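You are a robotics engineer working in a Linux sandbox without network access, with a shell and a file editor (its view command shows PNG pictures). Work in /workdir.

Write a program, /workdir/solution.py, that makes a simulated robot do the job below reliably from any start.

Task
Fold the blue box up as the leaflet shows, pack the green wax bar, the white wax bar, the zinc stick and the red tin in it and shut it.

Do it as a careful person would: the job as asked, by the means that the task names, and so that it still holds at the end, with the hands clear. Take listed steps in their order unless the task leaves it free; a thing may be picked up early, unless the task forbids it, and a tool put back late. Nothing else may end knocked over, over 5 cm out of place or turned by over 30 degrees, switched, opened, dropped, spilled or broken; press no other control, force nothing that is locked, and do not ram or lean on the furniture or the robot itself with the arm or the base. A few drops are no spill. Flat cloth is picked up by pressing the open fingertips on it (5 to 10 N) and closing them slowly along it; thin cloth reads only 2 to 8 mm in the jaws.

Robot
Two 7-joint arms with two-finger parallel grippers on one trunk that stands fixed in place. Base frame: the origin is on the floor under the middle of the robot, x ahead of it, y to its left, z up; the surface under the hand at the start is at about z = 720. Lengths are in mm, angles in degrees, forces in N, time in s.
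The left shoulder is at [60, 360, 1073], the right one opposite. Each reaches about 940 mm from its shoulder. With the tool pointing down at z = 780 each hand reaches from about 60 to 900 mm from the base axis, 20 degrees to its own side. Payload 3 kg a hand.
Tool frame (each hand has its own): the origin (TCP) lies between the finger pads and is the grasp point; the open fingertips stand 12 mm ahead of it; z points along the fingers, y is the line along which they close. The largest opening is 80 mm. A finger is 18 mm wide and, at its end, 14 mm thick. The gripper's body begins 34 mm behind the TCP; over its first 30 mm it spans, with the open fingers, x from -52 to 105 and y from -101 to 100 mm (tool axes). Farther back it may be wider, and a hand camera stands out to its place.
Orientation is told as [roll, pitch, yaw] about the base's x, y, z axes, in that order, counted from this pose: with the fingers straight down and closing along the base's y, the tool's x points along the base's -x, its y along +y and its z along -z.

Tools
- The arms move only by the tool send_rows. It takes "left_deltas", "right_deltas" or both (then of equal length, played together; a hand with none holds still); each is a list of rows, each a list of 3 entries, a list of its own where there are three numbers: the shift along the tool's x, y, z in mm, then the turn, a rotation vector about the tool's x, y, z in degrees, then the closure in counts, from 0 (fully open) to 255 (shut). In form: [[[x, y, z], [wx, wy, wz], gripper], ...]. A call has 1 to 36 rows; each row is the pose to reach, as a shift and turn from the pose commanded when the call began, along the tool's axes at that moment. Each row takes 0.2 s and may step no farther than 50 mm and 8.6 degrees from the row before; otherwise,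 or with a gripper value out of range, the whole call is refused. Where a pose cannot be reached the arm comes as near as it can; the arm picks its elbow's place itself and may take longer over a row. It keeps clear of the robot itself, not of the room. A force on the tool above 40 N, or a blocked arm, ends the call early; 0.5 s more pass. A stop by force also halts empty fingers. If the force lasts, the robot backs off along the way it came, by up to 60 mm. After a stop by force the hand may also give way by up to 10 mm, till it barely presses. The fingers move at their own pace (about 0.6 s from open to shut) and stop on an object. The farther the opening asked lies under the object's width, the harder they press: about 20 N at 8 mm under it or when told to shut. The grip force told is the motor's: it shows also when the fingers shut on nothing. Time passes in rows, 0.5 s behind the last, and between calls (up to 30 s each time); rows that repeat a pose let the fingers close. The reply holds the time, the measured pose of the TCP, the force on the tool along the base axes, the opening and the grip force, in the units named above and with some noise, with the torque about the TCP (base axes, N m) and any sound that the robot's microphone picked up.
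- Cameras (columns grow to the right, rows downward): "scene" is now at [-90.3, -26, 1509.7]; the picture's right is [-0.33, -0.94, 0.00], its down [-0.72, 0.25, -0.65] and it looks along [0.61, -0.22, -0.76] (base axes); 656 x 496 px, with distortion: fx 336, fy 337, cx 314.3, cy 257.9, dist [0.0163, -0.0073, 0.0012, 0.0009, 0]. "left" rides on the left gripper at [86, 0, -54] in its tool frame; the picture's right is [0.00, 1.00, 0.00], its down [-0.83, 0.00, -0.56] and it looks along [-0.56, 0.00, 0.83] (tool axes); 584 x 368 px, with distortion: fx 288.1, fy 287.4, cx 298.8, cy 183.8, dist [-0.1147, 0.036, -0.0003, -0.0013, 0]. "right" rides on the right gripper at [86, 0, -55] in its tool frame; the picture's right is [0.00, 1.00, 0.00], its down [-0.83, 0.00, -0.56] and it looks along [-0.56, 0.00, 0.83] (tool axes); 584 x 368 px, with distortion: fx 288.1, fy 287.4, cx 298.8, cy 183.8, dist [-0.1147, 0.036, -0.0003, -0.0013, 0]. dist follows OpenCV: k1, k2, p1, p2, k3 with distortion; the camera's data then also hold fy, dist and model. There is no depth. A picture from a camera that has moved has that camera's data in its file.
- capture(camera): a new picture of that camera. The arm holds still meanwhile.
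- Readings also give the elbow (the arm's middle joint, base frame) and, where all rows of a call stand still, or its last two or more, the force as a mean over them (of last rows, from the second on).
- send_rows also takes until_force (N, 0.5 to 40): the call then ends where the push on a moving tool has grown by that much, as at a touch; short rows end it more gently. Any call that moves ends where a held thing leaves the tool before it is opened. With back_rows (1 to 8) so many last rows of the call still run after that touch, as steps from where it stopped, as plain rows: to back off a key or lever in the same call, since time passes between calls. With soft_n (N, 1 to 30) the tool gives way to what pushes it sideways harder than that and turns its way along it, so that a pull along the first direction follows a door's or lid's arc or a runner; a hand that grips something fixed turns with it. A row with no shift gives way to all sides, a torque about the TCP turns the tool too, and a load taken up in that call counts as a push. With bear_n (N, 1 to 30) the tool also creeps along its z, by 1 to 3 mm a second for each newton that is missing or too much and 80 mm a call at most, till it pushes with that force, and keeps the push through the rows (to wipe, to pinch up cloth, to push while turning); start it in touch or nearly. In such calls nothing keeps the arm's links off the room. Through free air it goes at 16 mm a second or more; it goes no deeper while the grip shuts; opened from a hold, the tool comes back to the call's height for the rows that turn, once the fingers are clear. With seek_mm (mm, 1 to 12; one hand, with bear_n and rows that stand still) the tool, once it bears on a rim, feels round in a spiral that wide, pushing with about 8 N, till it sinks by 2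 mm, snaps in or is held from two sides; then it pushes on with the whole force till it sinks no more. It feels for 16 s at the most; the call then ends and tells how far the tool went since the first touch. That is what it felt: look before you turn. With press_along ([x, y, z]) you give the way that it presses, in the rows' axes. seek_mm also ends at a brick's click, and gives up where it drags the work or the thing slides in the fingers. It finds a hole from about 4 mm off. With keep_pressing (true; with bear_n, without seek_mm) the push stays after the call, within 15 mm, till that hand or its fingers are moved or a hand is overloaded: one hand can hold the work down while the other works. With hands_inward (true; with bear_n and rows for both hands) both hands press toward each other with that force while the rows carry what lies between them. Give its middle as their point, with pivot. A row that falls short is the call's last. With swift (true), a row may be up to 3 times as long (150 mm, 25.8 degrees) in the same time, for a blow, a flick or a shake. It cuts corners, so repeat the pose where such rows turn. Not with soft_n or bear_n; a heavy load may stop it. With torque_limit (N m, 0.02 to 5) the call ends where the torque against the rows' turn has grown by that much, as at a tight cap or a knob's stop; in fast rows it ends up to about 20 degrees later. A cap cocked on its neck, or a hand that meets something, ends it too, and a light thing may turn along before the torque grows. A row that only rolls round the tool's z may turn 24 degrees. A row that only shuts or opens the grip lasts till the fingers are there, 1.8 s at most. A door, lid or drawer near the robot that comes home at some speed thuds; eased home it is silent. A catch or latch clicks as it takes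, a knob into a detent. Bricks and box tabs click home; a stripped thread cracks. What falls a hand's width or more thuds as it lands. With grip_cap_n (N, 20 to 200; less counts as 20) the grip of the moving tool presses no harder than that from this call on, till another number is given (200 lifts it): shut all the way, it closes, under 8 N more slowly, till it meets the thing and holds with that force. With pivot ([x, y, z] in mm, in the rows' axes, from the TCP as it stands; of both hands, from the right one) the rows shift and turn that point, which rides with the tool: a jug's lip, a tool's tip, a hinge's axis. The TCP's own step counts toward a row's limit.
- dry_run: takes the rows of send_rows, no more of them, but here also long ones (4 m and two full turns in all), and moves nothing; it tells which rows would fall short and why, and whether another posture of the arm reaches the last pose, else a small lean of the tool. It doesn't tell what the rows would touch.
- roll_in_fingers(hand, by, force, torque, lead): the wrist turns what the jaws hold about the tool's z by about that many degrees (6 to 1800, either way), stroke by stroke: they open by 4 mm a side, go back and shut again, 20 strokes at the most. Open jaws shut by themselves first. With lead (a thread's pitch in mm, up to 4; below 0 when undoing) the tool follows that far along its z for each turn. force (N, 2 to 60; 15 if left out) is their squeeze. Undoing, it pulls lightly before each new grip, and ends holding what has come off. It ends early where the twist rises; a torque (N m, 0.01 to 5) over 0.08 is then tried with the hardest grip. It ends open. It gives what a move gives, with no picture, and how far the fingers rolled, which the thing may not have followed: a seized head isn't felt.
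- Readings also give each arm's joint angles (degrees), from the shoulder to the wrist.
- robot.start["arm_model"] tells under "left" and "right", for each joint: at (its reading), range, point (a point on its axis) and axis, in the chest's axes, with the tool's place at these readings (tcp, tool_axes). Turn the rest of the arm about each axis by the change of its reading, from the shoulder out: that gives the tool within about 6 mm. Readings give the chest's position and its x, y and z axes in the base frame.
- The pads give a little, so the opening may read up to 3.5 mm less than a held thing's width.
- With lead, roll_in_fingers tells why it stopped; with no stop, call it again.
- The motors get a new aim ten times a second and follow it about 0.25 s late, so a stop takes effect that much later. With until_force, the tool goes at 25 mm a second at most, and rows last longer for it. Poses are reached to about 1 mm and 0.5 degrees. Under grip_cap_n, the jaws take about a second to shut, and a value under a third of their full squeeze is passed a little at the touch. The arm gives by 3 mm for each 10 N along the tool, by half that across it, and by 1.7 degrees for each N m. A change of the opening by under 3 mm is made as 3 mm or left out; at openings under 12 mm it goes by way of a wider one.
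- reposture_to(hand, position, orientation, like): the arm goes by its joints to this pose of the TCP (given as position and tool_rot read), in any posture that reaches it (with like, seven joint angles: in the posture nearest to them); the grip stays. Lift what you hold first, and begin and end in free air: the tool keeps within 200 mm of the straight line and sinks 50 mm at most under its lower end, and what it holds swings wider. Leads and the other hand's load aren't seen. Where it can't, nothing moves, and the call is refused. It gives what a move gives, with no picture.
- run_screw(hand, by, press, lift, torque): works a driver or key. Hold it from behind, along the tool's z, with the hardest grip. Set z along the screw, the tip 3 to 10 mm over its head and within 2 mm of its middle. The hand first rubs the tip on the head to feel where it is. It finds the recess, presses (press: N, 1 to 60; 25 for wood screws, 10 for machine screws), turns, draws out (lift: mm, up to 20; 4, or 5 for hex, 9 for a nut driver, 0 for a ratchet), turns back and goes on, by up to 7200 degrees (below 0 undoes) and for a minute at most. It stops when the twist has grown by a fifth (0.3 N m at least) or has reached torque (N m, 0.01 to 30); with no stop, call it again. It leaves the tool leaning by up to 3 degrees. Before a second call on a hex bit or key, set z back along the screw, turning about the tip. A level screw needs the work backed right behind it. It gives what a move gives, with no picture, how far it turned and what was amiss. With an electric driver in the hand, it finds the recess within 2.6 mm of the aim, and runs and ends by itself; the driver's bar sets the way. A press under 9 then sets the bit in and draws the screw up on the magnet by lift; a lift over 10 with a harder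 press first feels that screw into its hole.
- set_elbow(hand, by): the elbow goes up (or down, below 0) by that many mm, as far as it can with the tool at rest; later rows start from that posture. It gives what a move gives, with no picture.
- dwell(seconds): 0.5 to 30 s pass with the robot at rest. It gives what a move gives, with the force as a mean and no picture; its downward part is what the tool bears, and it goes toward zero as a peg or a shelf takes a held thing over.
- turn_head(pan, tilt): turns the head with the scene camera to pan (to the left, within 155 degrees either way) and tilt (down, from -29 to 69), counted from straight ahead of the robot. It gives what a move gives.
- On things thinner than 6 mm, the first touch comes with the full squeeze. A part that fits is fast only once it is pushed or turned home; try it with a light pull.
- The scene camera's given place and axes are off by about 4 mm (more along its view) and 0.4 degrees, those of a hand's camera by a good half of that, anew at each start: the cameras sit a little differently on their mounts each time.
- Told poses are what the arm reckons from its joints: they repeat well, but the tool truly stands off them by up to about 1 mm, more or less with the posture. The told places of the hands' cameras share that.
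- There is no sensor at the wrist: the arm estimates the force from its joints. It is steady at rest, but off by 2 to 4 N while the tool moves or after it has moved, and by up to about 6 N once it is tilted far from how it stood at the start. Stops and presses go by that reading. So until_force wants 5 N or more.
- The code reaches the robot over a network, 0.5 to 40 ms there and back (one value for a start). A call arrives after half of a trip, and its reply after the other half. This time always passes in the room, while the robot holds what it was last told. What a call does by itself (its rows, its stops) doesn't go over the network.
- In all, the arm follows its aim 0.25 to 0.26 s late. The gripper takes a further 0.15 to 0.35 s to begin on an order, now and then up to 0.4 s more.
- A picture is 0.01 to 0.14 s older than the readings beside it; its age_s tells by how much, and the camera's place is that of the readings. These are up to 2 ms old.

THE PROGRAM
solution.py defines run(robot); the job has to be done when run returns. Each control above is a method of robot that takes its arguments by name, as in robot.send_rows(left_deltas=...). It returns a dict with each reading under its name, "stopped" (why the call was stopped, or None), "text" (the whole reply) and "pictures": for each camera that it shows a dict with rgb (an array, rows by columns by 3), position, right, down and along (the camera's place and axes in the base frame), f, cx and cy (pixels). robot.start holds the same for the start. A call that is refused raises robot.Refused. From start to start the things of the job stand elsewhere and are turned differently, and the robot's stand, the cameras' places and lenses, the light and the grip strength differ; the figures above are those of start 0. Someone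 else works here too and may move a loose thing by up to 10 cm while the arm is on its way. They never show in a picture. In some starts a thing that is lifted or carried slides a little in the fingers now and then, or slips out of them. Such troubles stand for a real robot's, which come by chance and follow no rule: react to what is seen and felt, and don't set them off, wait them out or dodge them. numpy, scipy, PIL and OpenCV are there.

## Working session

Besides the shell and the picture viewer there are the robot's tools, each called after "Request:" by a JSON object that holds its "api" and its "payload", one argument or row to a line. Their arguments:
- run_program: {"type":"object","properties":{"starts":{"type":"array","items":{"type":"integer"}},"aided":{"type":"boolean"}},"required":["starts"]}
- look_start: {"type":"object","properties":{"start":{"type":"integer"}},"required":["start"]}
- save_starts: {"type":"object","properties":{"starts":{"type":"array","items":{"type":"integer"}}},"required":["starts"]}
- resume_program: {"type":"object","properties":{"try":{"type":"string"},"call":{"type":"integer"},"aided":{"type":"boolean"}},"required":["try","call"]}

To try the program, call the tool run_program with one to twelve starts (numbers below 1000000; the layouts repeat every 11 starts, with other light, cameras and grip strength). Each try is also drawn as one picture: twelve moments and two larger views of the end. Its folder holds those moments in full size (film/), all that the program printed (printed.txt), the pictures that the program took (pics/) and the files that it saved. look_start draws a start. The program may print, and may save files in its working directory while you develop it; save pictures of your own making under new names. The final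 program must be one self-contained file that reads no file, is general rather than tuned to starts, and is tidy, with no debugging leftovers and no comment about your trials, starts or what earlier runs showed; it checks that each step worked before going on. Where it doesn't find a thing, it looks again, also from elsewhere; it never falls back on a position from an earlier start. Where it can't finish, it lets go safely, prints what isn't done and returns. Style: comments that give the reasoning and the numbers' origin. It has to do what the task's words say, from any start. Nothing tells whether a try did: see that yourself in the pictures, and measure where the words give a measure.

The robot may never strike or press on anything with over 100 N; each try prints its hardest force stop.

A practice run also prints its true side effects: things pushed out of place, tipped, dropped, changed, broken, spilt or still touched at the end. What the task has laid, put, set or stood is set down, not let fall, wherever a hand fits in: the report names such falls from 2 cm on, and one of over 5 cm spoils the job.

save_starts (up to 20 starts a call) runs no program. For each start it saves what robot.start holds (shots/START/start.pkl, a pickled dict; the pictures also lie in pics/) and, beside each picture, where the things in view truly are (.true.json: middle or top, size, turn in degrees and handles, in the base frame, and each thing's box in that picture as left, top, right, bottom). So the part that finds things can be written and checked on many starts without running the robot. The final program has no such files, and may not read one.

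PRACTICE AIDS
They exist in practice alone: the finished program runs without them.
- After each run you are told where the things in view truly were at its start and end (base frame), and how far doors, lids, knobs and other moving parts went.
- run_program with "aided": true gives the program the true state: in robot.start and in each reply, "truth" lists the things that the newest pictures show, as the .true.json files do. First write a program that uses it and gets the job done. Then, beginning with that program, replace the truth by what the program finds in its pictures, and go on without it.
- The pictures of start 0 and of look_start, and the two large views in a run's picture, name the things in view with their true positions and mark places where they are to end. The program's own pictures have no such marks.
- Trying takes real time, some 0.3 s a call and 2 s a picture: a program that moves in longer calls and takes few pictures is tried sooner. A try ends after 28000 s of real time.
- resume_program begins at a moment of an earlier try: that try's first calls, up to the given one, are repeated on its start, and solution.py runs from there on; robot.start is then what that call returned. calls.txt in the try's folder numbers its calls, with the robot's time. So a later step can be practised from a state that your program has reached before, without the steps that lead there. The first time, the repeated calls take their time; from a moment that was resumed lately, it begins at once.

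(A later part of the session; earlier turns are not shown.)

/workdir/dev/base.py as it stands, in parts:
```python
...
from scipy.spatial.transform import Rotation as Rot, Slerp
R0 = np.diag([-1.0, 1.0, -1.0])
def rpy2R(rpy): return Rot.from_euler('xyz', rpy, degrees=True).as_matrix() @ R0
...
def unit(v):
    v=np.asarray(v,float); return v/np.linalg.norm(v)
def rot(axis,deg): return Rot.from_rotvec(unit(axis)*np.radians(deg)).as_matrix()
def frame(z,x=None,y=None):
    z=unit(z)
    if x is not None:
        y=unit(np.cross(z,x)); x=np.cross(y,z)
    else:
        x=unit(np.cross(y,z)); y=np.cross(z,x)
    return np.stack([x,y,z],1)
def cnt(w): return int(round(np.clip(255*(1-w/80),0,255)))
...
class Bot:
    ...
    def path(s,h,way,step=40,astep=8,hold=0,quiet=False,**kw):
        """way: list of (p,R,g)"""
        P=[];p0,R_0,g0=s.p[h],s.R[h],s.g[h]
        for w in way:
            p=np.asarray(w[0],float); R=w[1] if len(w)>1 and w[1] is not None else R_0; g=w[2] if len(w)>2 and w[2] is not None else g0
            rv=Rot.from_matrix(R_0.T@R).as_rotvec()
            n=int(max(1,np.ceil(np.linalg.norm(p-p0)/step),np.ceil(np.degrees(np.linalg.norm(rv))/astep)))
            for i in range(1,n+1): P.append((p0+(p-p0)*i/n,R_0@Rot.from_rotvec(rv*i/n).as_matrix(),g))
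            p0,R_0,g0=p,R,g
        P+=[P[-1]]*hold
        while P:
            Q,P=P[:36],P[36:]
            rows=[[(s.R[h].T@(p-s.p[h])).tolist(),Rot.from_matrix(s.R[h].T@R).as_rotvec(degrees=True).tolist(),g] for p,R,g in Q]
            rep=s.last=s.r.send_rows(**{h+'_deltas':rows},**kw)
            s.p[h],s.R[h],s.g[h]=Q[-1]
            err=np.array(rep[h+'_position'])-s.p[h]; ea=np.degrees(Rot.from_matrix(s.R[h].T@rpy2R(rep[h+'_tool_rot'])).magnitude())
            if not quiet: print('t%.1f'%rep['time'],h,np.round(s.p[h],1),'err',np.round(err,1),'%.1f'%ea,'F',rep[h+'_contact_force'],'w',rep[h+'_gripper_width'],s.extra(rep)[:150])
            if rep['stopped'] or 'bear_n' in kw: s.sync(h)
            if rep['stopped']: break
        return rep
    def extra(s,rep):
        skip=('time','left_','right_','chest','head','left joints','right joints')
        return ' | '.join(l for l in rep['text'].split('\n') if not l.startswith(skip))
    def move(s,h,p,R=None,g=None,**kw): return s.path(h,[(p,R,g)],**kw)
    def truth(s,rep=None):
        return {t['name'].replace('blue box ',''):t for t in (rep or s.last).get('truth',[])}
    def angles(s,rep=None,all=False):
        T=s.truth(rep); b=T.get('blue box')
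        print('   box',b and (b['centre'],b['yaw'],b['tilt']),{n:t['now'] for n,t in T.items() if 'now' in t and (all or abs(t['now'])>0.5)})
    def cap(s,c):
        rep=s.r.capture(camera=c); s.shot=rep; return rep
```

Request:
{"api": "run_program", "payload": {
  "starts": [7],
  "aided": true
}}

```text
start 7: the program ran to its end; ended at 22 s after 17 calls; force stops 0; side effects: kit box is still touched; picture: runs/005_start7/film.png
truly, at the start (base frame, mm): blue box middle [628.0, -283.0, 721.0], turned -91.0 degrees; green wax bar middle [508.0, -56.0, 732.0], turned -62.0 degrees; blue box inside top [629.0, -283.0, 723.0], turned -91.0 degrees; white wax bar middle [599.0, 6.0, 732.0], turned 4.0 degrees; zinc stick middle [561.0, -484.0, 733.0], turned 80.0 degrees; red tin middle [762.0, -463.0, 731.0], turned 30.0 degrees; blue box left side middle [630.0, -172.0, 721.0], turned to 0.0 degrees (shut 90.0, open 0.0); blue box left front ear middle [540.0, -171.0, 721.0], turned to 0.0 degrees (shut 90.0, open 0.0); blue box left back ear middle [718.0, -174.0, 721.0], turned to 0.0 degrees (shut 90.0, open 0.0); blue box right front ear middle [536.0, -393.0, 721.0], turned to 0.0 degrees (shut 90.0, open 0.0); blue box inner wall middle [494.0, -281.0, 721.0], turned to 0.0 degrees (shut 90.0, open 0.0); blue box left lid wing middle [804.0, -185.0, 721.0], turned to 0.0 degrees (shut 90.0, open 0.0); blue box wall top middle [516.0, -281.0, 721.0], turned to -0.0 degrees (shut 90.0, open 0.0); blue box front wall middle [539.0, -282.0, 721.0], turned to -0.0 degrees (shut 90.0, open 0.0); blue box right side middle [626.0, -394.0, 721.0], turned to 0.0 degrees (shut 90.0, open 0.0); blue box back wall middle [716.0, -285.0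, 721.0], turned to -0.0 degrees (shut 90.0, open 0.0)
truly, at the end (base frame, mm): blue box middle [628.0, -281.0, 722.0], turned -91.0 degrees; green wax bar middle [508.0, -56.0, 732.0], turned -62.0 degrees; blue box inside top [630.0, -281.0, 723.0], turned -91.0 degrees; white wax bar middle [599.0, 6.0, 732.0], turned 4.0 degrees; zinc stick middle [561.0, -484.0, 733.0], turned 80.0 degrees; red tin middle [762.0, -463.0, 731.0], turned 30.0 degrees; blue box right side middle [626.0, -392.0, 722.0], turned to 0.1 degrees (shut 90.0, open 0.0); blue box left side middle [631.0, -170.0, 722.0], turned to 0.0 degrees (shut 90.0, open 0.0); blue box right back ear middle [714.0, -394.0, 722.0], turned to 0.0 degrees (shut 90.0, open 0.0); blue box right front ear middle [536.0, -390.0, 722.0], turned to 0.0 degrees (shut 90.0, open 0.0); blue box back wall middle [717.0, -283.0, 722.0], turned to -0.0 degrees (shut 90.0, open 0.0); blue box front wall middle [540.0, -280.0, 722.0], turned to 0.0 degrees (shut 90.0, open 0.0); blue box left back ear middle [719.0, -172.0, 722.0], turned to 0.0 degrees (shut 90.0, open 0.0); blue box left front ear middle [541.0, -169.0, 722.0], turned to 0.0 degrees (shut 90.0, open 0.0); blue box wall top middle [517.0, -279.0, 722.0], turned to -0.0 degrees (shut 90.0, open 0.0); blue box inner wall middle [494.0, -279.0, 722.0], turned to -0.0 degrees (shut 90.0, open 0.0)
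truly, parts that move: blue box left side turns from 90 (shut) to 0 (open) degrees: 0 at the start, 0 to 0 on the way, 0 at the end; blue box left front ear turns from 90 (shut) to 0 (open) degrees: 0 at the start, 0 to 0 on the way, 0 at the end; blue box left back ear turns from 90 (shut) to 0 (open) degrees: 0 at the start, 0 to 0 on the way, 0 at the end; blue box right front ear turns from 90 (shut) to 0 (open) degrees: 0 at the start, 0 to 0 on the way, 0 at the end; blue box inner wall turns from 90 (shut) to 0 (open) degrees: 0 at the start, 0 to 0 on the way, -0 at the end; blue box left lid wing turns from 90 (shut) to 0 (open) degrees: 0 at the start, 0 to 0 on the way, 0 at the end; blue box wall top turns from 90 (shut) to 0 (open) degrees: -0 at the start, -0 to -0 on the way, -0 at the end; blue box front wall turns from 90 (shut) to 0 (open) degrees: -0 at the start, -0 to -0 on the way, 0 at the end
.5] w 0.0 
t4.8 left [ 628.9 -233.   745. ] err [-0.2  0.  -0.5] 0.2 F [1.3, 0.4, 1.1] w 0.0 
t6.4 left [ 628.9 -233.   725. ] err [ 0.7  0.3 12.9] 0.3 F [0.6, 0.0, 1.8] w 0.0 stopped in row 5 (left hand): the force on the tool changed by as much as was asked; the commanded pose now lies on the row's line, as far along as th
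t7.7 left [ 629.6 -232.7  733.9] err [ 0.  -0.1  3.8] 0.3 F [0.1, 0.5, 7.2] w 0.0 
   box ([628.0, -284.0, 721.0], -91.0, 0) {'left side': 0.0, 'back wall': 0.0, 'front wall': 0.0, 'left back ear': 0.0, 'left front ear': 0.0, 'wall top': -0.0, 'inner wall': -0.0, 'right side': 0.0, 'lid': -0.0, 'left lid wing': 0.0}
t10.7 right [ 625.4 -433.   870. ] err [-0.2  0.2  0.2] 0.1 F [1.2, 0.5, 1.0] w 0.0 
t12.4 right [ 625.4 -433.   733. ] err [-0.1 -0.5  0. ] 0.1 F [1.8, -0.4, -0.3] w 0.0 
t14.8 right [ 625.7 -413.   733. ] err [-0.4 -9.8  0.7] 0.4 F [1.6, 0.3, -0.6] w 0.0 stopped in row 9 (right hand): the force on the tool changed by as much as was asked; the commanded pose now lies on the row's line, as far along as t
x0 139.82582928024416
t15.9 right [ 625.6 -421.3  733. ] err [ 0.1 -0.2 -0.3] 0.0 F [1.5, 0.8, -0.3] w 0.0 
   box ([628.0, -281.0, 722.0], -91.0, 0) {}
t16.7 right [ 625.6 -421.2  735.7] err [ 0.1 -0.1 -0.5] 0.1 F [1.3, 2.4, -1.1] w 0.0 
   box ([628.0, -281.0, 722.0], -91.0, 0) {}
t17.4 right [ 625.6 -420.9  738.4] err [-0.2 -0.3 -1. ] 0.1 F [0.6, 2.2, -1.2] w 0.0 
   box ([628.0, -281.0, 722.0], -91.0, 0) {}
t18.2 right [ 625.6 -420.5  741.1] err [ 0.1  0.2 -0.7] 0.1 F [0.5, 2.0, -1.6] w 0.0 
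   box ([628.0, -281.0, 722.0], -91.0, 0) {}
t18.9 right [ 625.6 -419.8  743.7] err [ 0.2  0.5 -0.9] 0.1 F [0.8, 1.2, -2.1] w 0.0 
   box ([628.0, -281.0, 722.0], -91.0, 0) {}
t19.7 right [ 625.6 -419.   746.3] err [ 0.2 -0.4 -0.7] 0.1 F [0.9, 0.9, -1.6] w 0.0 
   box ([628.0, -281.0, 722.0], -91.0, 0) {}
t20.4 right [ 625.6 -417.9  748.9] err [ 0.3 -0.2 -0.4] 0.1 F [0.4, 1.4, -2.0] w 0.0 
   box ([628.0, -281.0, 722.0], -91.0, 0) {}
t21.2 right [ 625.7 -416.7  751.3] err [ 0.6 -0.4 -0.7] 0.1 F [0.5, 1.7, 0.3] w 0.0 
   box ([628.0, -281.0, 722.0], -91.0, 0) {}
t21.9 right [ 625.7 -415.4  753.7] err [-0.2 -0.4 -1. ] 0.1 F [0.9, 1.7, 0.2] w 0.0 
   box ([628.0, -281.0, 722.0], -91.0, 0) {}
   box ([628.0, -281.0, 722.0], -91.0, 0) {'right side': 0.1, 'left side': 0.0, 'right back ear': 0.0, 'right front ear': 0.0, 'back wall': -0.0, 'front wall': 0.0, 'left back ear': 0.0, 'left front ear': 0.0, 'wall top': -0.0, 'inner wall': -0.0}
```

```bash
cd /workdir; cat runs/005_start7/printed.txt | cut -c1-260
```

```text
t3.1 left [ 628.9 -233.   920. ] err [0.  0.  0.2] 0.3 F [1.1, 1.1, 1.5] w 0.0 
t4.8 left [ 628.9 -233.   745. ] err [-0.2  0.  -0.5] 0.2 F [1.3, 0.4, 1.1] w 0.0 
t6.4 left [ 628.9 -233.   725. ] err [ 0.7  0.3 12.9] 0.3 F [0.6, 0.0, 1.8] w 0.0 stopped in row 5 (left hand): the force on the tool changed by as much as was asked; the commanded pose now lies on the row's line, as far along as th
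t7.7 left [ 629.6 -232.7  733.9] err [ 0.  -0.1  3.8] 0.3 F [0.1, 0.5, 7.2] w 0.0 
   box ([628.0, -284.0, 721.0], -91.0, 0) {'left side': 0.0, 'back wall': 0.0, 'front wall': 0.0, 'left back ear': 0.0, 'left front ear': 0.0, 'wall top': -0.0, 'inner wall': -0.0, 'right side': 0.0, 'lid': -0.0, 'left lid wing': 0.0}
t10.7 right [ 625.4 -433.   870. ] err [-0.2  0.2  0.2] 0.1 F [1.2, 0.5, 1.0] w 0.0 
t12.4 right [ 625.4 -433.   733. ] err [-0.1 -0.5  0. ] 0.1 F [1.8, -0.4, -0.3] w 0.0 
t14.8 right [ 625.7 -413.   733. ] err [-0.4 -9.8  0.7] 0.4 F [1.6, 0.3, -0.6] w 0.0 stopped in row 9 (right hand): the force on the tool changed by as much as was asked; the commanded pose now lies on the row's line, as far along as t
x0 139.82582928024416
t15.9 right [ 625.6 -421.3  733. ] err [ 0.1 -0.2 -0.3] 0.0 F [1.5, 0.8, -0.3] w 0.0 
   box ([628.0, -281.0, 722.0], -91.0, 0) {}
t16.7 right [ 625.6 -421.2  735.7] err [ 0.1 -0.1 -0.5] 0.1 F [1.3, 2.4, -1.1] w 0.0 
   box ([628.0, -281.0, 722.0], -91.0, 0) {}
t17.4 right [ 625.6 -420.9  738.4] err [-0.2 -0.3 -1. ] 0.1 F [0.6, 2.2, -1.2] w 0.0 
   box ([628.0, -281.0, 722.0], -91.0, 0) {}
t18.2 right [ 625.6 -420.5  741.1] err [ 0.1  0.2 -0.7] 0.1 F [0.5, 2.0, -1.6] w 0.0 
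   box ([628.0, -281.0, 722.0], -91.0, 0) {}
t18.9 right [ 625.6 -419.8  743.7] err [ 0.2  0.5 -0.9] 0.1 F [0.8, 1.2, -2.1] w 0.0 
   box ([628.0, -281.0, 722.0], -91.0, 0) {}
t19.7 right [ 625.6 -419.   746.3] err [ 0.2 -0.4 -0.7] 0.1 F [0.9, 0.9, -1.6] w 0.0 
   box ([628.0, -281.0, 722.0], -91.0, 0) {}
t20.4 right [ 625.6 -417.9  748.9] err [ 0.3 -0.2 -0.4] 0.1 F [0.4, 1.4, -2.0] w 0.0 
   box ([628.0, -281.0, 722.0], -91.0, 0) {}
t21.2 right [ 625.7 -416.7  751.3] err [ 0.6 -0.4 -0.7] 0.1 F [0.5, 1.7, 0.3] w 0.0 
   box ([628.0, -281.0, 722.0], -91.0, 0) {}
t21.9 right [ 625.7 -415.4  753.7] err [-0.2 -0.4 -1. ] 0.1 F [0.9, 1.7, 0.2] w 0.0 
   box ([628.0, -281.0, 722.0], -91.0, 0) {}
   box ([628.0, -281.0, 722.0], -91.0, 0) {'right side': 0.1, 'left side': 0.0, 'right back ear': 0.0, 'right front ear': 0.0, 'back wall': -0.0, 'front wall': 0.0, 'left back ear': 0.0, 'left front ear': 0.0, 'wall top': -0.0, 'inner wall': -0.0}
```

```bash
cd /workdir; python3 - <<'EOF'
s=open('dev/base.py').read()
s=s.replace("R0 = np.diag","_log=open('log.txt','w',buffering=1)\ndef log(*a): print(*a,file=_log)\nR0 = np.diag",1)
s=s.replace("if not quiet: print(","if not quiet: log(").replace("        print('   box'","        log('   box'")
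s=s.replace("s.extra(rep)[:150]","s.extra(rep).replace('the force on the tool changed by as much as was asked; the commanded pose now lies on the row\\'s line, as far along as the tool got','TOUCH')[:200]")
open('dev/base.py','w').write(s)
EOF
cat dev/base.py > solution.py; cat >> solution.py <<'EOF'
def run(robot):
    b=Bot(robot)
    T=b.truth(); bx=T['blue box']; yaw=bx['yaw']
    Q=rot([0,0,1],yaw); O=np.array([*bx['centre'][:2],720.])
    W=lambda x,y,z: O+Q@np.array([x,y,z])
    Z=np.array([0,0,1.]); ex,ey=Q[:,0],Q[:,1]
    zl=unit(-Z+0.5*ex); Rl=frame(zl,x=-ex)
    b.move('left',W(-50,0,200),Rl,255)
    b.move('left',W(-50,0,25))
    b.move('left',W(-50,0,5),until_force=6,step=3)
    b.move('left',b.p['left'],hold=6,bear_n=22,keep_pressing=True,press_along=(Rl.T@-Z).tolist())
    b.angles(all=True)
    Rr=frame(-Z,x=ex)
    b.move('right',W(150,0,150),Rr,255)
    b.move('right',W(150,0,13),hold=2)
    b.move('right',W(130,0,13),until_force=6,step=2)
    x0=(Q.T@(b.p['right']-O))[0]; log('x0',x0)
    b.move('right',W(x0-3,0,13),hold=2); b.angles()
    for k in range(1,9):
        a=np.radians(4*k)
        b.move('right',W(x0-3-39*(1-np.cos(a)),0,13+39*np.sin(a))); b.angles()
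    b.cap('right'); b.angles(b.shot,all=True)
EOF
```

```text
(no output)
```

Request:
{"api": "run_program", "payload": {
  "starts": [7],
  "aided": true
}}

```text
start 7: the program ran to its end; ended at 23 s after 17 calls; force stops 0; side effects: kit box is still touched; picture: runs/006_start7/film.png
truly, at the start (base frame, mm): blue box middle [628.0, -283.0, 721.0], turned -91.0 degrees; green wax bar middle [508.0, -56.0, 732.0], turned -62.0 degrees; blue box inside top [629.0, -283.0, 723.0], turned -91.0 degrees; white wax bar middle [599.0, 6.0, 732.0], turned 4.0 degrees; zinc stick middle [561.0, -484.0, 733.0], turned 80.0 degrees; red tin middle [762.0, -463.0, 731.0], turned 30.0 degrees; blue box left side middle [630.0, -172.0, 721.0], turned to 0.0 degrees (shut 90.0, open 0.0); blue box left front ear middle [540.0, -171.0, 721.0], turned to 0.0 degrees (shut 90.0, open 0.0); blue box left back ear middle [718.0, -174.0, 721.0], turned to 0.0 degrees (shut 90.0, open 0.0); blue box right front ear middle [536.0, -393.0, 721.0], turned to 0.0 degrees (shut 90.0, open 0.0); blue box inner wall middle [494.0, -281.0, 721.0], turned to 0.0 degrees (shut 90.0, open 0.0); blue box left lid wing middle [804.0, -185.0, 721.0], turned to 0.0 degrees (shut 90.0, open 0.0); blue box wall top middle [516.0, -281.0, 721.0], turned to -0.0 degrees (shut 90.0, open 0.0); blue box front wall middle [539.0, -282.0, 721.0], turned to -0.0 degrees (shut 90.0, open 0.0); blue box right side middle [626.0, -394.0, 721.0], turned to 0.0 degrees (shut 90.0, open 0.0); blue box back wall middle [716.0, -285.0, 721.0], turned to -0.0 degrees (shut 90.0, open 0.0)
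truly, at the end (base frame, mm): blue box middle [630.0, -285.0, 721.0], turned -91.0 degrees; green wax bar middle [508.0, -56.0, 732.0], turned -62.0 degrees; blue box inside top [632.0, -285.0, 723.0], turned -91.0 degrees; white wax bar middle [599.0, 6.0, 732.0], turned 4.0 degrees; zinc stick middle [561.0, -484.0, 733.0], turned 80.0 degrees; red tin middle [762.0, -463.0, 731.0], turned 30.0 degrees; blue box right side middle [628.0, -396.0, 722.0], turned to 0.9 degrees (shut 90.0, open 0.0); blue box left side middle [632.0, -173.0, 722.0], turned to 0.0 degrees (shut 90.0, open 0.0); blue box right front ear middle [538.0, -394.0, 722.0], turned to 0.0 degrees (shut 90.0, open 0.0); blue box right back ear middle [716.0, -397.0, 722.0], turned to 0.0 degrees (shut 90.0, open 0.0); blue box back wall middle [719.0, -286.0, 721.0], turned to 0.0 degrees (shut 90.0, open 0.0); blue box front wall middle [541.0, -283.0, 722.0], turned to 0.0 degrees (shut 90.0, open 0.0); blue box left back ear middle [720.0, -175.0, 722.0], turned to 0.0 degrees (shut 90.0, open 0.0); blue box left front ear middle [542.0, -172.0, 722.0], turned to 0.0 degrees (shut 90.0, open 0.0); blue box wall top middle [518.0, -283.0, 722.0], turned to -0.0 degrees (shut 90.0, open 0.0); blue box inner wall middle [496.0, -283.0, 722.0], turned to -0.0 degrees (shut 90.0, open 0.0)
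truly, parts that move: blue box left side turns from 90 (shut) to 0 (open) degrees: 0 at the start, 0 to 0 on the way, 0 at the end; blue box left front ear turns from 90 (shut) to 0 (open) degrees: 0 at the start, 0 to 0 on the way, 0 at the end; blue box left back ear turns from 90 (shut) to 0 (open) degrees: 0 at the start, 0 to 0 on the way, 0 at the end; blue box right front ear turns from 90 (shut) to 0 (open) degrees: 0 at the start, 0 to 0 on the way, 0 at the end; blue box inner wall turns from 90 (shut) to 0 (open) degrees: 0 at the start, 0 to 0 on the way, -0 at the end; blue box left lid wing turns from 90 (shut) to 0 (open) degrees: 0 at the start, 0 to 0 on the way, 0 at the end; blue box wall top turns from 90 (shut) to 0 (open) degrees: -0 at the start, -0 to -0 on the way, -0 at the end; blue box front wall turns from 90 (shut) to 0 (open) degrees: -0 at the start, -0 to -0 on the way, 0 at the end
```

```bash
cd /workdir; cat $(ls -d runs/*/ | tail -1)/log.txt | cut -c1-260
```

```text
t3.1 left [ 628.9 -233.   920. ] err [0.  0.  0.2] 0.3 F [1.1, 1.1, 1.5] w 0.0 
t4.8 left [ 628.9 -233.   745. ] err [-0.2  0.  -0.5] 0.2 F [1.3, 0.4, 1.1] w 0.0 
t6.4 left [ 628.9 -233.   725. ] err [ 0.7  0.3 12.9] 0.3 F [0.6, 0.0, 1.8] w 0.0 stopped in row 5 (left hand): TOUCH
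t8.3 left [ 629.6 -232.7  737.9] err [ 1.1 -1.  -0.2] 0.4 F [-5.9, 4.8, 22.7] w 0.0 
   box ([629.0, -284.0, 721.0], -91.0, 0) {'left side': 0.0, 'back wall': 0.0, 'front wall': 0.0, 'left back ear': 0.0, 'left front ear': 0.0, 'wall top': -0.0, 'inner wall': -0.0, 'right side': 0.0, 'lid': -0.0, 'left lid wing': 0.0}
t11.3 right [ 625.4 -433.   870. ] err [0.3 0.2 1. ] 0.1 F [1.9, -0.1, 1.1] w 0.0 
t13.0 right [ 625.4 -433.   733. ] err [-0.6  0.2  0.4] 0.2 F [0.6, -0.6, 0.8] w 0.0 
t15.3 right [ 625.7 -413.   733. ] err [ -1.3 -11.7   1. ] 0.5 F [1.0, 0.2, 0.4] w 0.0 stopped in row 9 (right hand): TOUCH
x0 141.74124706683486
t16.4 right [ 625.6 -421.7  733. ] err [ 0.3 -3.1 -0.1] 0.4 F [0.4, -5.3, 0.8] w 0.0 
   box ([630.0, -285.0, 721.0], -91.0, 0) {}
t17.2 right [ 625.6 -421.6  735.7] err [ 0.5 -3.  -0.7] 0.4 F [0.3, -5.9, -2.8] w 0.0 
   box ([630.0, -285.0, 721.0], -91.0, 0) {'right side': 3.1}
t18.1 right [ 625.6 -421.3  738.4] err [ 0.8  0.  -0.9] 0.6 F [0.7, 0.8, -1.4] w 0.0 
   box ([630.0, -285.0, 721.0], -91.0, 0) {'right side': 0.9}
t18.8 right [ 625.6 -420.9  741.1] err [ 1.1  0.7 -0.5] 0.6 F [1.4, 1.0, -1.0] w 0.0 
   box ([630.0, -285.0, 721.0], -91.0, 0) {'right side': 0.9}
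t19.6 right [ 625.6 -420.2  743.7] err [ 0.8 -0.1 -0.7] 0.6 F [1.6, -0.1, -0.9] w 0.0 
   box ([630.0, -285.0, 721.0], -91.0, 0) {'right side': 0.9}
t20.3 right [ 625.6 -419.4  746.3] err [ 0.5  0.2 -0.8] 0.6 F [0.9, 0.6, -1.4] w 0.0 
   box ([630.0, -285.0, 721.0], -91.0, 0) {'right side': 0.9}
t21.1 right [ 625.6 -418.3  748.9] err [ 0.5  0.4 -0.9] 0.6 F [0.5, 0.5, -2.0] w 0.0 
   box ([630.0, -285.0, 721.0], -91.0, 0) {'right side': 0.9}
t21.8 right [ 625.7 -417.2  751.3] err [ 0.5  0.4 -0.8] 0.6 F [0.7, 1.3, -0.7] w 0.0 
   box ([630.0, -285.0, 721.0], -91.0, 0) {'right side': 0.9}
t22.6 right [ 625.7 -415.8  753.7] err [ 0.5 -0.  -0.4] 0.6 F [1.1, 0.9, -0.7] w 0.0 
   box ([630.0, -285.0, 721.0], -91.0, 0) {'right side': 0.9}
   box ([630.0, -285.0, 721.0], -91.0, 0) {'right side': 0.9, 'left side': 0.0, 'right front ear': 0.0, 'right back ear': 0.0, 'back wall': 0.0, 'front wall': 0.0, 'left back ear': 0.0, 'left front ear': 0.0, 'wall top': -0.0, 'inner wall': -0.0}
```

```bash
cd /workdir; cat > dev/last.sh <<'EOF'
#!/bin/bash
d=$(ls -d /workdir/runs/*/ | tail -1); cat $d/log.txt | cut -c1-${1:-240}
EOF
chmod +x dev/last.sh
cat dev/base.py > solution.py; cat >> solution.py <<'EOF'
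def run(robot):
    b=Bot(robot)
    T=b.truth(); bx=T['blue box']; yaw=bx['yaw']
    Q=rot([0,0,1],yaw); O=np.array([*bx['centre'][:2],720.])
    W=lambda x,y,z: O+Q@np.array([x,y,z])
    Z=np.array([0,0,1.]); ex,ey=Q[:,0],Q[:,1]
    b.move('left',[450,200,1050])
    def pose(xin,zin,tilt,w):
        # inner finger's pad-side tip edge at (xin,zin); tilt>0 raises the outer finger
        t=np.radians(tilt); u=ex*np.cos(t)+Z*np.sin(t); z=ex*np.sin(t)-Z*np.cos(t)
        return W(xin,0,zin)+u*w/2-12*z, frame(z,y=-u), cnt(w)
    b.move('right',*pose(60,100,-1.5,78))
    b.move('right',*pose(60,8,-1.5,78),hold=2)
    b.cap('right'); b.angles(b.shot)
    b.move('right',*pose(60,-2,-1.5,78),hold=2); b.angles()
    b.move('right',*pose(63,-2,-1.5,66),hold=6); b.angles()
    for t in (1,3,5,7,10,13,16,20):
        h=66*np.sin(np.radians(t+1.5)); a=np.arcsin(min(h/39,0.9))
        w=np.hypot(h,66-39*(1-np.cos(a)))
        b.move('right',*pose(63,-2+14*np.sin(np.radians(t)),t,w),hold=2); b.angles()
    b.cap('right'); b.angles(b.shot)
EOF
```

```text
(no output)
```

Request:
{"api": "run_program", "payload": {
  "starts": [7],
  "aided": true
}}

```text
start 7: the program ran to its end; ended at 19 s after 15 calls; force stops 0; side effects: kit box is still touched; picture: runs/007_start7/film.png
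truly, at the start (base frame, mm): blue box middle [628.0, -283.0, 721.0], turned -91.0 degrees; green wax bar middle [508.0, -56.0, 732.0], turned -62.0 degrees; blue box inside top [629.0, -283.0, 723.0], turned -91.0 degrees; white wax bar middle [599.0, 6.0, 732.0], turned 4.0 degrees; zinc stick middle [561.0, -484.0, 733.0], turned 80.0 degrees; red tin middle [762.0, -463.0, 731.0], turned 30.0 degrees; blue box left side middle [630.0, -172.0, 721.0], turned to 0.0 degrees (shut 90.0, open 0.0); blue box left front ear middle [540.0, -171.0, 721.0], turned to 0.0 degrees (shut 90.0, open 0.0); blue box left back ear middle [718.0, -174.0, 721.0], turned to 0.0 degrees (shut 90.0, open 0.0); blue box right front ear middle [536.0, -393.0, 721.0], turned to 0.0 degrees (shut 90.0, open 0.0); blue box inner wall middle [494.0, -281.0, 721.0], turned to 0.0 degrees (shut 90.0, open 0.0); blue box left lid wing middle [804.0, -185.0, 721.0], turned to 0.0 degrees (shut 90.0, open 0.0); blue box wall top middle [516.0, -281.0, 721.0], turned to -0.0 degrees (shut 90.0, open 0.0); blue box front wall middle [539.0, -282.0, 721.0], turned to -0.0 degrees (shut 90.0, open 0.0); blue box right side middle [626.0, -394.0, 721.0], turned to 0.0 degrees (shut 90.0, open 0.0); blue box back wall middle [716.0, -285.0, 721.0], turned to -0.0 degrees (shut 90.0, open 0.0)
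truly, at the end (base frame, mm): blue box middle [629.0, -282.0, 721.0], turned -91.0 degrees; green wax bar middle [508.0, -56.0, 732.0], turned -62.0 degrees; blue box inside top [630.0, -282.0, 723.0], turned -91.0 degrees; white wax bar middle [599.0, 6.0, 732.0], turned 4.0 degrees; zinc stick middle [561.0, -484.0, 733.0], turned 80.0 degrees; red tin middle [762.0, -463.0, 731.0], turned 30.0 degrees; blue box right side middle [627.0, -393.0, 722.0], turned to 1.2 degrees (shut 90.0, open 0.0); blue box right back ear middle [715.0, -394.0, 722.0], turned to 0.0 degrees (shut 90.0, open 0.0); blue box right front ear middle [537.0, -391.0, 722.0], turned to 0.0 degrees (shut 90.0, open 0.0); blue box back wall middle [717.0, -283.0, 722.0], turned to 0.0 degrees (shut 90.0, open 0.0); blue box front wall middle [540.0, -280.0, 722.0], turned to 0.0 degrees (shut 90.0, open 0.0); blue box wall top middle [517.0, -280.0, 722.0], turned to -0.0 degrees (shut 90.0, open 0.0); blue box inner wall middle [495.0, -280.0, 722.0], turned to 0.0 degrees (shut 90.0, open 0.0); blue box right lid wing middle [802.0, -385.0, 722.0], turned to 0.0 degrees (shut 90.0, open 0.0); blue box lid middle [801.0, -284.0, 722.0], turned to -0.0 degrees (shut 90.0, open 0.0); blue box left side middle [630.0, -170.0, 722.0], turned to 0.1 degrees (shut 90.0, open 0.0)
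truly, parts that move: blue box left side turns from 90 (shut) to 0 (open) degrees: 0 at the start, 0 to 0.1 on the way, 0.1 at the end; blue box left front ear turns from 90 (shut) to 0 (open) degrees: 0 at the start, 0 to 0 on the way, 0 at the end; blue box left back ear turns from 90 (shut) to 0 (open) degrees: 0 at the start, 0 to 0 on the way, 0 at the end; blue box right front ear turns from 90 (shut) to 0 (open) degrees: 0 at the start, 0 to 0 on the way, 0 at the end; blue box inner wall turns from 90 (shut) to 0 (open) degrees: 0 at the start, 0 to 0 on the way, 0 at the end; blue box left lid wing turns from 90 (shut) to 0 (open) degrees: 0 at the start, 0 to 0 on the way, 0 at the end; blue box wall top turns from 90 (shut) to 0 (open) degrees: -0 at the start, -0 to -0 on the way, -0 at the end; blue box front wall turns from 90 (shut) to 0 (open) degrees: -0 at the start, -0 to -0 on the way, 0 at the end
```

```bash
/workdir/dev/last.sh
```

```text
t2.3 left [ 450.  200. 1050.] err [-0.5  0.2 -0.3] 0.1 F [-1.0, 0.2, 1.8] w 80.0 
t4.5 right [ 626.3 -382.3  831. ] err [-0.6 -0.1 -0.2] 0.4 F [1.4, 0.9, -1.0] w 80.0 
t6.0 right [ 626.3 -382.3  739. ] err [-0.3 -0.3 -0.3] 0.4 F [0.1, -0.3, -0.6] w 80.0 
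   box ([628.0, -283.0, 721.0], -91.0, 0) {}
t7.2 right [ 626.3 -382.3  729. ] err [ 0.7 -0.5  4.6] 0.3 F [-2.2, -0.5, 9.1] w 80.0 
   box ([628.0, -283.0, 721.0], -91.0, 0) {}
t9.2 right [ 626.3 -379.3  729.1] err [ 1.6 -2.1  4.4] 0.4 F [0.2, -2.4, 9.1] w 67.0 
   box ([629.0, -284.0, 721.0], -91.0, 0) {}
t10.3 right [ 626.3 -378.7  730.8] err [ 1.1 -0.8  4.1] 0.7 F [-1.1, -1.2, 8.0] w 66.4 
   box ([629.0, -282.0, 721.0], -91.0, 0) {'right side': 3.0}
t11.5 right [ 626.3 -378.2  732.4] err [ 1.2 -0.4  4.1] 0.5 F [0.0, 0.2, 7.2] w 65.8 
   box ([629.0, -282.0, 721.0], -91.0, 0) {'right side': 1.2}
t12.6 right [ 626.3 -377.7  734. ] err [ 1.1 -0.3  3.8] 0.8 F [0.5, -1.2, 5.6] w 65.6 
   box ([629.0, -282.0, 721.0], -91.0, 0) {'right side': 1.2}
t13.8 right [ 626.4 -377.   735.6] err [ 1.2 -0.4  3.7] 0.6 F [0.0, -1.9, 6.1] w 65.6 
   box ([629.0, -282.0, 721.0], -91.0, 0) {'right side': 1.2}
t14.9 right [ 626.4 -375.9  737.9] err [ 1.1 -0.5  3.8] 0.5 F [-0.1, -1.4, 5.2] w 65.6 
   box ([629.0, -282.0, 721.0], -91.0, 0) {'right side': 1.2}
t16.1 right [ 626.4 -374.7  740.1] err [ 1.6 -0.5  3.6] 0.6 F [0.7, -1.1, 6.4] w 65.4 
   box ([629.0, -281.0, 721.0], -91.0, 0) {'right side': 1.2}
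t17.7 right [ 626.4 -373.3  742.2] err [1.7 0.5 3.6] 0.6 F [1.0, 0.7, 5.5] w 62.2 
   box ([629.0, -282.0, 721.0], -91.0, 0) {'right side': 1.2}
t18.9 right [ 626.5 -371.2  744.7] err [1.3 0.2 3.7] 0.7 F [-0.3, -0.6, 5.5] w 62.2 
   box ([629.0, -282.0, 721.0], -91.0, 0) {'right side': 1.2}
   box ([629.0, -282.0, 721.0], -91.0, 0) {'right side': 1.2}
```

```bash
cd /workdir; 
cat dev/base.py > solution.py; cat >> solution.py <<'EOF'
def run(robot):
    b=Bot(robot)
    T=b.truth(); bx=T['blue box']; yaw=bx['yaw']
    Q=rot([0,0,1],yaw); O=np.array([*bx['centre'][:2],720.])
    W=lambda x,y,z: O+Q@np.array([x,y,z])
    Z=np.array([0,0,1.]); ex,ey=Q[:,0],Q[:,1]
    zl=unit(-Z+0.5*ex); Rl=frame(zl,x=-ex)
    b.move('left',W(-70,0,200),Rl,255)
    b.move('left',W(-70,0,25))
    b.move('left',W(-70,0,5),until_force=6,step=3)
    b.move('left',b.p['left'],hold=6,bear_n=28,keep_pressing=True,press_along=(Rl.T@-Z).tolist())
    b.angles()
    # outer face of the shut fingers against the edge
    Rr=frame(-Z,y=-ex)
    b.move('right',W(155,0,150),Rr,255)
    b.move('right',W(155,0,12.3),hold=2)
    b.move('right',W(130,0,12.3),until_force=6,step=2)
    x0=(Q.T@(b.p['right']-O))[0]; log('x0',x0)
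    b.move('right',W(x0-6,0,12.3),hold=3); b.angles()
    for k in range(1,14):
        a=np.radians(1.5*k)
        b.move('right',W(x0-6-39*(1-np.cos(a)),0,12.3+39*np.sin(a)),hold=2); b.angles()
EOF
```

```text
(no output)
```

Request:
{"api": "run_program", "payload": {
  "starts": [7],
  "aided": true
}}

```text
start 7: the program ran to its end; ended at 31 s after 21 calls; force stops 0; side effects: kit box is still touched; kit box right side is still touched; picture: runs/008_start7/film.png
truly, at the start (base frame, mm): blue box middle [628.0, -283.0, 721.0], turned -91.0 degrees; green wax bar middle [508.0, -56.0, 732.0], turned -62.0 degrees; blue box inside top [629.0, -283.0, 723.0], turned -91.0 degrees; white wax bar middle [599.0, 6.0, 732.0], turned 4.0 degrees; zinc stick middle [561.0, -484.0, 733.0], turned 80.0 degrees; red tin middle [762.0, -463.0, 731.0], turned 30.0 degrees; blue box left side middle [630.0, -172.0, 721.0], turned to 0.0 degrees (shut 90.0, open 0.0); blue box left front ear middle [540.0, -171.0, 721.0], turned to 0.0 degrees (shut 90.0, open 0.0); blue box left back ear middle [718.0, -174.0, 721.0], turned to 0.0 degrees (shut 90.0, open 0.0); blue box right front ear middle [536.0, -393.0, 721.0], turned to 0.0 degrees (shut 90.0, open 0.0); blue box inner wall middle [494.0, -281.0, 721.0], turned to 0.0 degrees (shut 90.0, open 0.0); blue box left lid wing middle [804.0, -185.0, 721.0], turned to 0.0 degrees (shut 90.0, open 0.0); blue box wall top middle [516.0, -281.0, 721.0], turned to -0.0 degrees (shut 90.0, open 0.0); blue box front wall middle [539.0, -282.0, 721.0], turned to -0.0 degrees (shut 90.0, open 0.0); blue box right side middle [626.0, -394.0, 721.0], turned to 0.0 degrees (shut 90.0, open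 0.0); blue box back wall middle [716.0, -285.0, 721.0], turned to -0.0 degrees (shut 90.0, open 0.0)
truly, at the end (base frame, mm): blue box middle [631.0, -283.0, 723.0], turned -91.0 degrees; green wax bar middle [508.0, -56.0, 732.0], turned -62.0 degrees; blue box inside top [632.0, -284.0, 724.0], turned -91.0 degrees; white wax bar middle [599.0, 6.0, 732.0], turned 4.0 degrees; zinc stick middle [561.0, -484.0, 733.0], turned 80.0 degrees; red tin middle [762.0, -463.0, 731.0], turned 30.0 degrees; blue box right side middle [628.0, -394.0, 728.0], turned to 13.1 degrees (shut 90.0, open 0.0); blue box left side middle [633.0, -172.0, 722.0], turned to 0.7 degrees (shut 90.0, open 0.0); blue box right front ear middle [538.0, -392.0, 728.0], turned to 0.0 degrees (shut 90.0, open 0.0); blue box right back ear middle [716.0, -396.0, 728.0], turned to 0.0 degrees (shut 90.0, open 0.0); blue box left back ear middle [721.0, -175.0, 722.0], turned to 0.0 degrees (shut 90.0, open 0.0); blue box left front ear middle [544.0, -170.0, 722.0], turned to 0.0 degrees (shut 90.0, open 0.0); blue box back wall middle [719.0, -286.0, 723.0], turned to 0.2 degrees (shut 90.0, open 0.0); blue box front wall middle [542.0, -281.0, 723.0], turned to 0.0 degrees (shut 90.0, open 0.0); blue box wall top middle [519.0, -281.0, 723.0], turned to -0.0 degrees (shut 90.0, open 0.0); blue box inner wall middle [497.0, -280.0, 723.0], turned to -0.0 degrees (shut 90.0, open 0.0)
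truly, parts that move: blue box left side turns from 90 (shut) to 0 (open) degrees: 0 at the start, 0 to 0.7 on the way, 0.7 at the end; blue box left front ear turns from 90 (shut) to 0 (open) degrees: 0 at the start, 0 to 0 on the way, 0 at the end; blue box left back ear turns from 90 (shut) to 0 (open) degrees: 0 at the start, 0 to 0 on the way, 0 at the end; blue box right front ear turns from 90 (shut) to 0 (open) degrees: 0 at the start, 0 to 0 on the way, 0 at the end; blue box inner wall turns from 90 (shut) to 0 (open) degrees: 0 at the start, 0 to 0 on the way, -0 at the end; blue box left lid wing turns from 90 (shut) to 0 (open) degrees: 0 at the start, 0 to 0 on the way, 0 at the end; blue box wall top turns from 90 (shut) to 0 (open) degrees: -0 at the start, -0 to -0 on the way, -0 at the end; blue box front wall turns from 90 (shut) to 0 (open) degrees: -0 at the start, -0 to -0 on the way, 0 at the end
```

```bash
/workdir/dev/last.sh
```

```text
t3.1 left [ 629.2 -213.   920. ] err [ 0.1  0.3 -0.8] 0.1 F [0.7, 1.0, 1.7] w 0.0 
t4.8 left [ 629.2 -213.   745. ] err [0.1 0.1 0.1] 0.1 F [1.0, 0.3, 1.3] w 0.0 
t6.4 left [ 629.2 -213.   725. ] err [ 0.2  0.2 12.8] 0.1 F [1.0, -0.1, 1.9] w 0.0 stopped in row 5 (left hand): TOUCH
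t8.3 left [ 629.4 -212.8  737.8] err [ 1.3 -1.2 -0.2] 0.6 F [-6.0, 2.9, 27.7] w 0.0 
   box ([629.0, -284.0, 721.0], -91.0, 0) {}
t11.1 right [ 625.3 -438.   870. ] err [-0.5 -0.3  0.3] 0.2 F [1.7, 1.8, 0.7] w 0.0 
t12.9 right [ 625.3 -438.   732.3] err [-0.1 -0.4 -0.2] 0.2 F [1.4, 0.3, 0.1] w 0.0 
t15.1 right [ 625.7 -413.   732.3] err [ -0.4 -16.4   0.5] 0.2 F [1.8, -1.0, 0.9] w 0.0 stopped in row 9 (right hand): TOUCH
x0 146.42482406827634
t16.5 right [ 625.5 -423.4  732.3] err [-0.2 -5.3  0.7] 0.4 F [2.2, -10.6, 1.0] w 0.0 
   box ([630.0, -285.0, 721.0], -91.0, 0) {}
t17.6 right [ 625.5 -423.4  733.3] err [-0.2 -5.2 -0.3] 0.4 F [2.1, -10.5, 0.9] w 0.0 
   box ([630.0, -285.0, 721.0], -91.0, 0) {}
t18.8 right [ 625.6 -423.3  734.3] err [-0.6 -5.1 -0.1] 0.4 F [3.3, -10.0, -0.6] w 0.0 
   box ([630.0, -285.0, 721.0], -91.0, 0) {'right side': 1.8}
t19.9 right [ 625.6 -423.3  735.4] err [-0.3 -5.  -0.6] 0.4 F [2.7, -10.0, -0.4] w 0.0 
   box ([630.0, -284.0, 721.0], -91.0, 0) {'right side': 2.7}
t21.1 right [ 625.6 -423.2  736.4] err [-0.4 -4.7  0.1] 0.4 F [3.4, -10.5, -0.4] w 0.0 
   box ([630.0, -284.0, 721.0], -91.0, 0) {'right side': 5.4}
t22.2 right [ 625.6 -423.1  737.4] err [-0.6 -4.4  0. ] 0.4 F [3.4, -9.4, -0.6] w 0.0 
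   box ([630.0, -284.0, 721.0], -91.0, 0) {'right side': 6.4}
t23.4 right [ 625.6 -422.9  738.4] err [-0.5 -4.5 -1. ] 0.4 F [1.5, -9.8, -0.4] w 0.0 
   box ([630.0, -284.0, 721.0], -91.0, 0) {'right side': 6.4}
t24.5 right [ 625.6 -422.8  739.4] err [-0.3 -4.5 -1.5] 0.4 F [1.2, -8.9, -1.0] w 0.0 
   box ([630.0, -284.0, 721.0], -91.0, 0) {'right side': 7.6}
t25.7 right [ 625.6 -422.6  740.4] err [-0.7 -4.3 -1. ] 0.4 F [2.3, -9.6, -0.8] w 0.0 
   box ([630.0, -284.0, 721.0], -91.0, 0) {'right side': 9.4}
t26.8 right [ 625.6 -422.3  741.4] err [-0.6 -4.2 -1.4] 0.4 F [1.5, -9.8, -1.1] w 0.0 
   box ([630.0, -284.0, 722.0], -91.0, 0) {'right side': 10.6}
t28.0 right [ 625.6 -422.1  742.4] err [-0.6 -4.3 -1.9] 0.4 F [1.4, -9.7, -1.1] w 0.0 
   box ([630.0, -284.0, 722.0], -91.0, 0) {'right side': 11.5}
t29.1 right [ 625.6 -421.8  743.4] err [-0.8 -4.5 -1.5] 0.4 F [2.4, -9.0, -1.5] w 0.0 
   box ([630.0, -284.0, 722.0], -91.0, 0) {'right side': 12.5}
t30.3 right [ 625.6 -421.5  744.4] err [-0.5 -4.5 -1.3] 0.4 F [2.3, -9.3, -2.2] w 0.0 
   box ([631.0, -284.0, 722.0], -91.0, 0) {'right side': 12.9}
t31.4 right [ 625.6 -421.2  745.3] err [-0.7 -4.6 -1.2] 0.4 F [1.8, -9.1, -2.2] w 0.0 
   box ([631.0, -283.0, 723.0], -91.0, 1) {'right side': 13.1, 'left side': 0.7}
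```

```bash
cd /workdir; 
cat dev/base.py > solution.py; cat >> solution.py <<'EOF'
def run(robot):
    b=Bot(robot)
    T=b.truth(); bx=T['blue box']; yaw=bx['yaw']
    Q=rot([0,0,1],yaw); O=np.array([*bx['centre'][:2],720.])
    W=lambda x,y,z: O+Q@np.array([x,y,z])
    Z=np.array([0,0,1.]); ex,ey=Q[:,0],Q[:,1]
    zl=unit(-Z+0.6*ex); Rl=frame(zl,x=-ex)
    b.move('left',W(-35,0,200),Rl,255)
    b.move('left',W(-35,0,25))
    b.move('left',W(-35,0,5),until_force=6,step=3)
    b.move('left',b.p['left'],hold=6,bear_n=28,keep_pressing=True,press_along=(Rl.T@-Z).tolist())
    b.angles()
    Rr=frame(-Z,y=-ex)
    b.move('right',W(155,0,150),Rr,255)
    b.move('right',W(155,0,12.3),hold=2)
    x0=146.4
    b.move('right',W(x0-6,0,12.3),step=3,hold=1); b.angles()
    arc=lambda a:(W(x0-6-39*(1-np.cos(np.radians(a))),0,12.3+39*np.sin(np.radians(a))),)
    b.path('right',[arc(a) for a in range(2,21,2)],hold=2); b.angles()
    b.path('right',[arc(a) for a in range(22,41,2)],hold=2); b.angles()
    b.move('right',b.p['right']+25*ex,hold=2); b.angles()
    b.last=robot.dwell(seconds=5); b.angles()
    Rr=frame(unit(-Z-0.5*ex),x=ex)
    b.move('right',W(170,0,80),Rr)
    def at(a,r=30):
        # leading tip edge on the outer face of the side at radius r
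        a=np.radians(a); e=W(91.5+r*np.cos(a)+1.5*np.sin(a),0,1.5+r*np.sin(a)-1.5*np.cos(a))
        return (e-Rr@np.array([-9,0,12.]),)
    b.move('right',at(20)[0]+20*ex)
    a0=20
    for a1 in (60,90,105,120):
        b.path('right',[at(a) for a in range(a0,a1+1,5)],hold=3); b.angles()
        b.path('right',[at(a) for a in range(a1,19,-10)],hold=3); b.angles()
        b.last=robot.dwell(seconds=5); b.angles()
    b.last=robot.dwell(seconds=30); b.angles()
    b.cap('right')
EOF
```

```text
(no output)
```

Request:
{"api": "run_program", "payload": {
  "starts": [7],
  "aided": true
}}

```text
start 7: the program ran to its end; ended at 111 s after 27 calls; force stops 1, the hardest at 40 N; side effects: kit box is still touched; picture: runs/009_start7/film.png
truly, at the start (base frame, mm): blue box middle [628.0, -283.0, 721.0], turned -91.0 degrees; green wax bar middle [508.0, -56.0, 732.0], turned -62.0 degrees; blue box inside top [629.0, -283.0, 723.0], turned -91.0 degrees; white wax bar middle [599.0, 6.0, 732.0], turned 4.0 degrees; zinc stick middle [561.0, -484.0, 733.0], turned 80.0 degrees; red tin middle [762.0, -463.0, 731.0], turned 30.0 degrees; blue box left side middle [630.0, -172.0, 721.0], turned to 0.0 degrees (shut 90.0, open 0.0); blue box left front ear middle [540.0, -171.0, 721.0], turned to 0.0 degrees (shut 90.0, open 0.0); blue box left back ear middle [718.0, -174.0, 721.0], turned to 0.0 degrees (shut 90.0, open 0.0); blue box right front ear middle [536.0, -393.0, 721.0], turned to 0.0 degrees (shut 90.0, open 0.0); blue box inner wall middle [494.0, -281.0, 721.0], turned to 0.0 degrees (shut 90.0, open 0.0); blue box left lid wing middle [804.0, -185.0, 721.0], turned to 0.0 degrees (shut 90.0, open 0.0); blue box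 wall top middle [516.0, -281.0, 721.0], turned to -0.0 degrees (shut 90.0, open 0.0); blue box front wall middle [539.0, -282.0, 721.0], turned to -0.0 degrees (shut 90.0, open 0.0); blue box right side middle [626.0, -394.0, 721.0], turned to 0.0 degrees (shut 90.0, open 0.0); blue box back wall middle [716.0, -285.0, 721.0], turned to -0.0 degrees (shut 90.0, open 0.0)
truly, at the end (base frame, mm): blue box middle [631.0, -271.0, 721.0], turned -91.0 degrees; green wax bar middle [508.0, -56.0, 732.0], turned -62.0 degrees; blue box inside top [633.0, -271.0, 723.0], turned -91.0 degrees; white wax bar middle [599.0, 6.0, 732.0], turned 4.0 degrees; zinc stick middle [561.0, -484.0, 733.0], turned 80.0 degrees; red tin middle [762.0, -463.0, 731.0], turned 30.0 degrees; blue box right side middle [629.0, -380.0, 731.0], turned to 30.2 degrees (shut 90.0, open 0.0); blue box left side middle [634.0, -160.0, 722.0], turned to 1.4 degrees (shut 90.0, open 0.0); blue box back wall middle [720.0, -273.0, 721.0], turned to 0.0 degrees (shut 90.0, open 0.0); blue box front wall middle [543.0, -269.0, 722.0], turned to 0.1 degrees (shut 90.0, open 0.0); blue box right front ear middle [539.0, -377.0, 731.0], turned to 0.0 degrees (shut 90.0, open 0.0); blue box right back ear middle [717.0, -382.0, 731.0], turned to 0.0 degrees (shut 90.0, open 0.0); blue box wall top middle [520.0, -268.0, 722.0], turned to -0.0 degrees (shut 90.0, open 0.0); blue box left back ear middle [722.0, -163.0, 722.0], turned to 0.0 degrees (shut 90.0, open 0.0); blue box left front ear middle [544.0, -158.0, 722.0], turned to 0.1 degrees (shut 90.0, open 0.0); blue box inner wall middle [497.0, -268.0, 722.0], turned to -0.0 degrees (shut 90.0, open 0.0)
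truly, parts that move: blue box left side turns from 90 (shut) to 0 (open) degrees: 0 at the start, 0 to 1.4 on the way, 1.4 at the end; blue box left front ear turns from 90 (shut) to 0 (open) degrees: 0 at the start, 0 to 0.1 on the way, 0.1 at the end; blue box left back ear turns from 90 (shut) to 0 (open) degrees: 0 at the start, 0 to 0 on the way, 0 at the end; blue box right front ear turns from 90 (shut) to 0 (open) degrees: 0 at the start, 0 to 0 on the way, 0 at the end; blue box inner wall turns from 90 (shut) to 0 (open) degrees: 0 at the start, 0 to 0 on the way, -0 at the end; blue box left lid wing turns from 90 (shut) to 0 (open) degrees: 0 at the start, 0 to 0 on the way, 0 at the end; blue box wall top turns from 90 (shut) to 0 (open) degrees: -0 at the start, -0 to -0 on the way, -0 at the end; blue box front wall turns from 90 (shut) to 0 (open) degrees: -0 at the start, -0 to 0.1 on the way, 0.1 at the end
```

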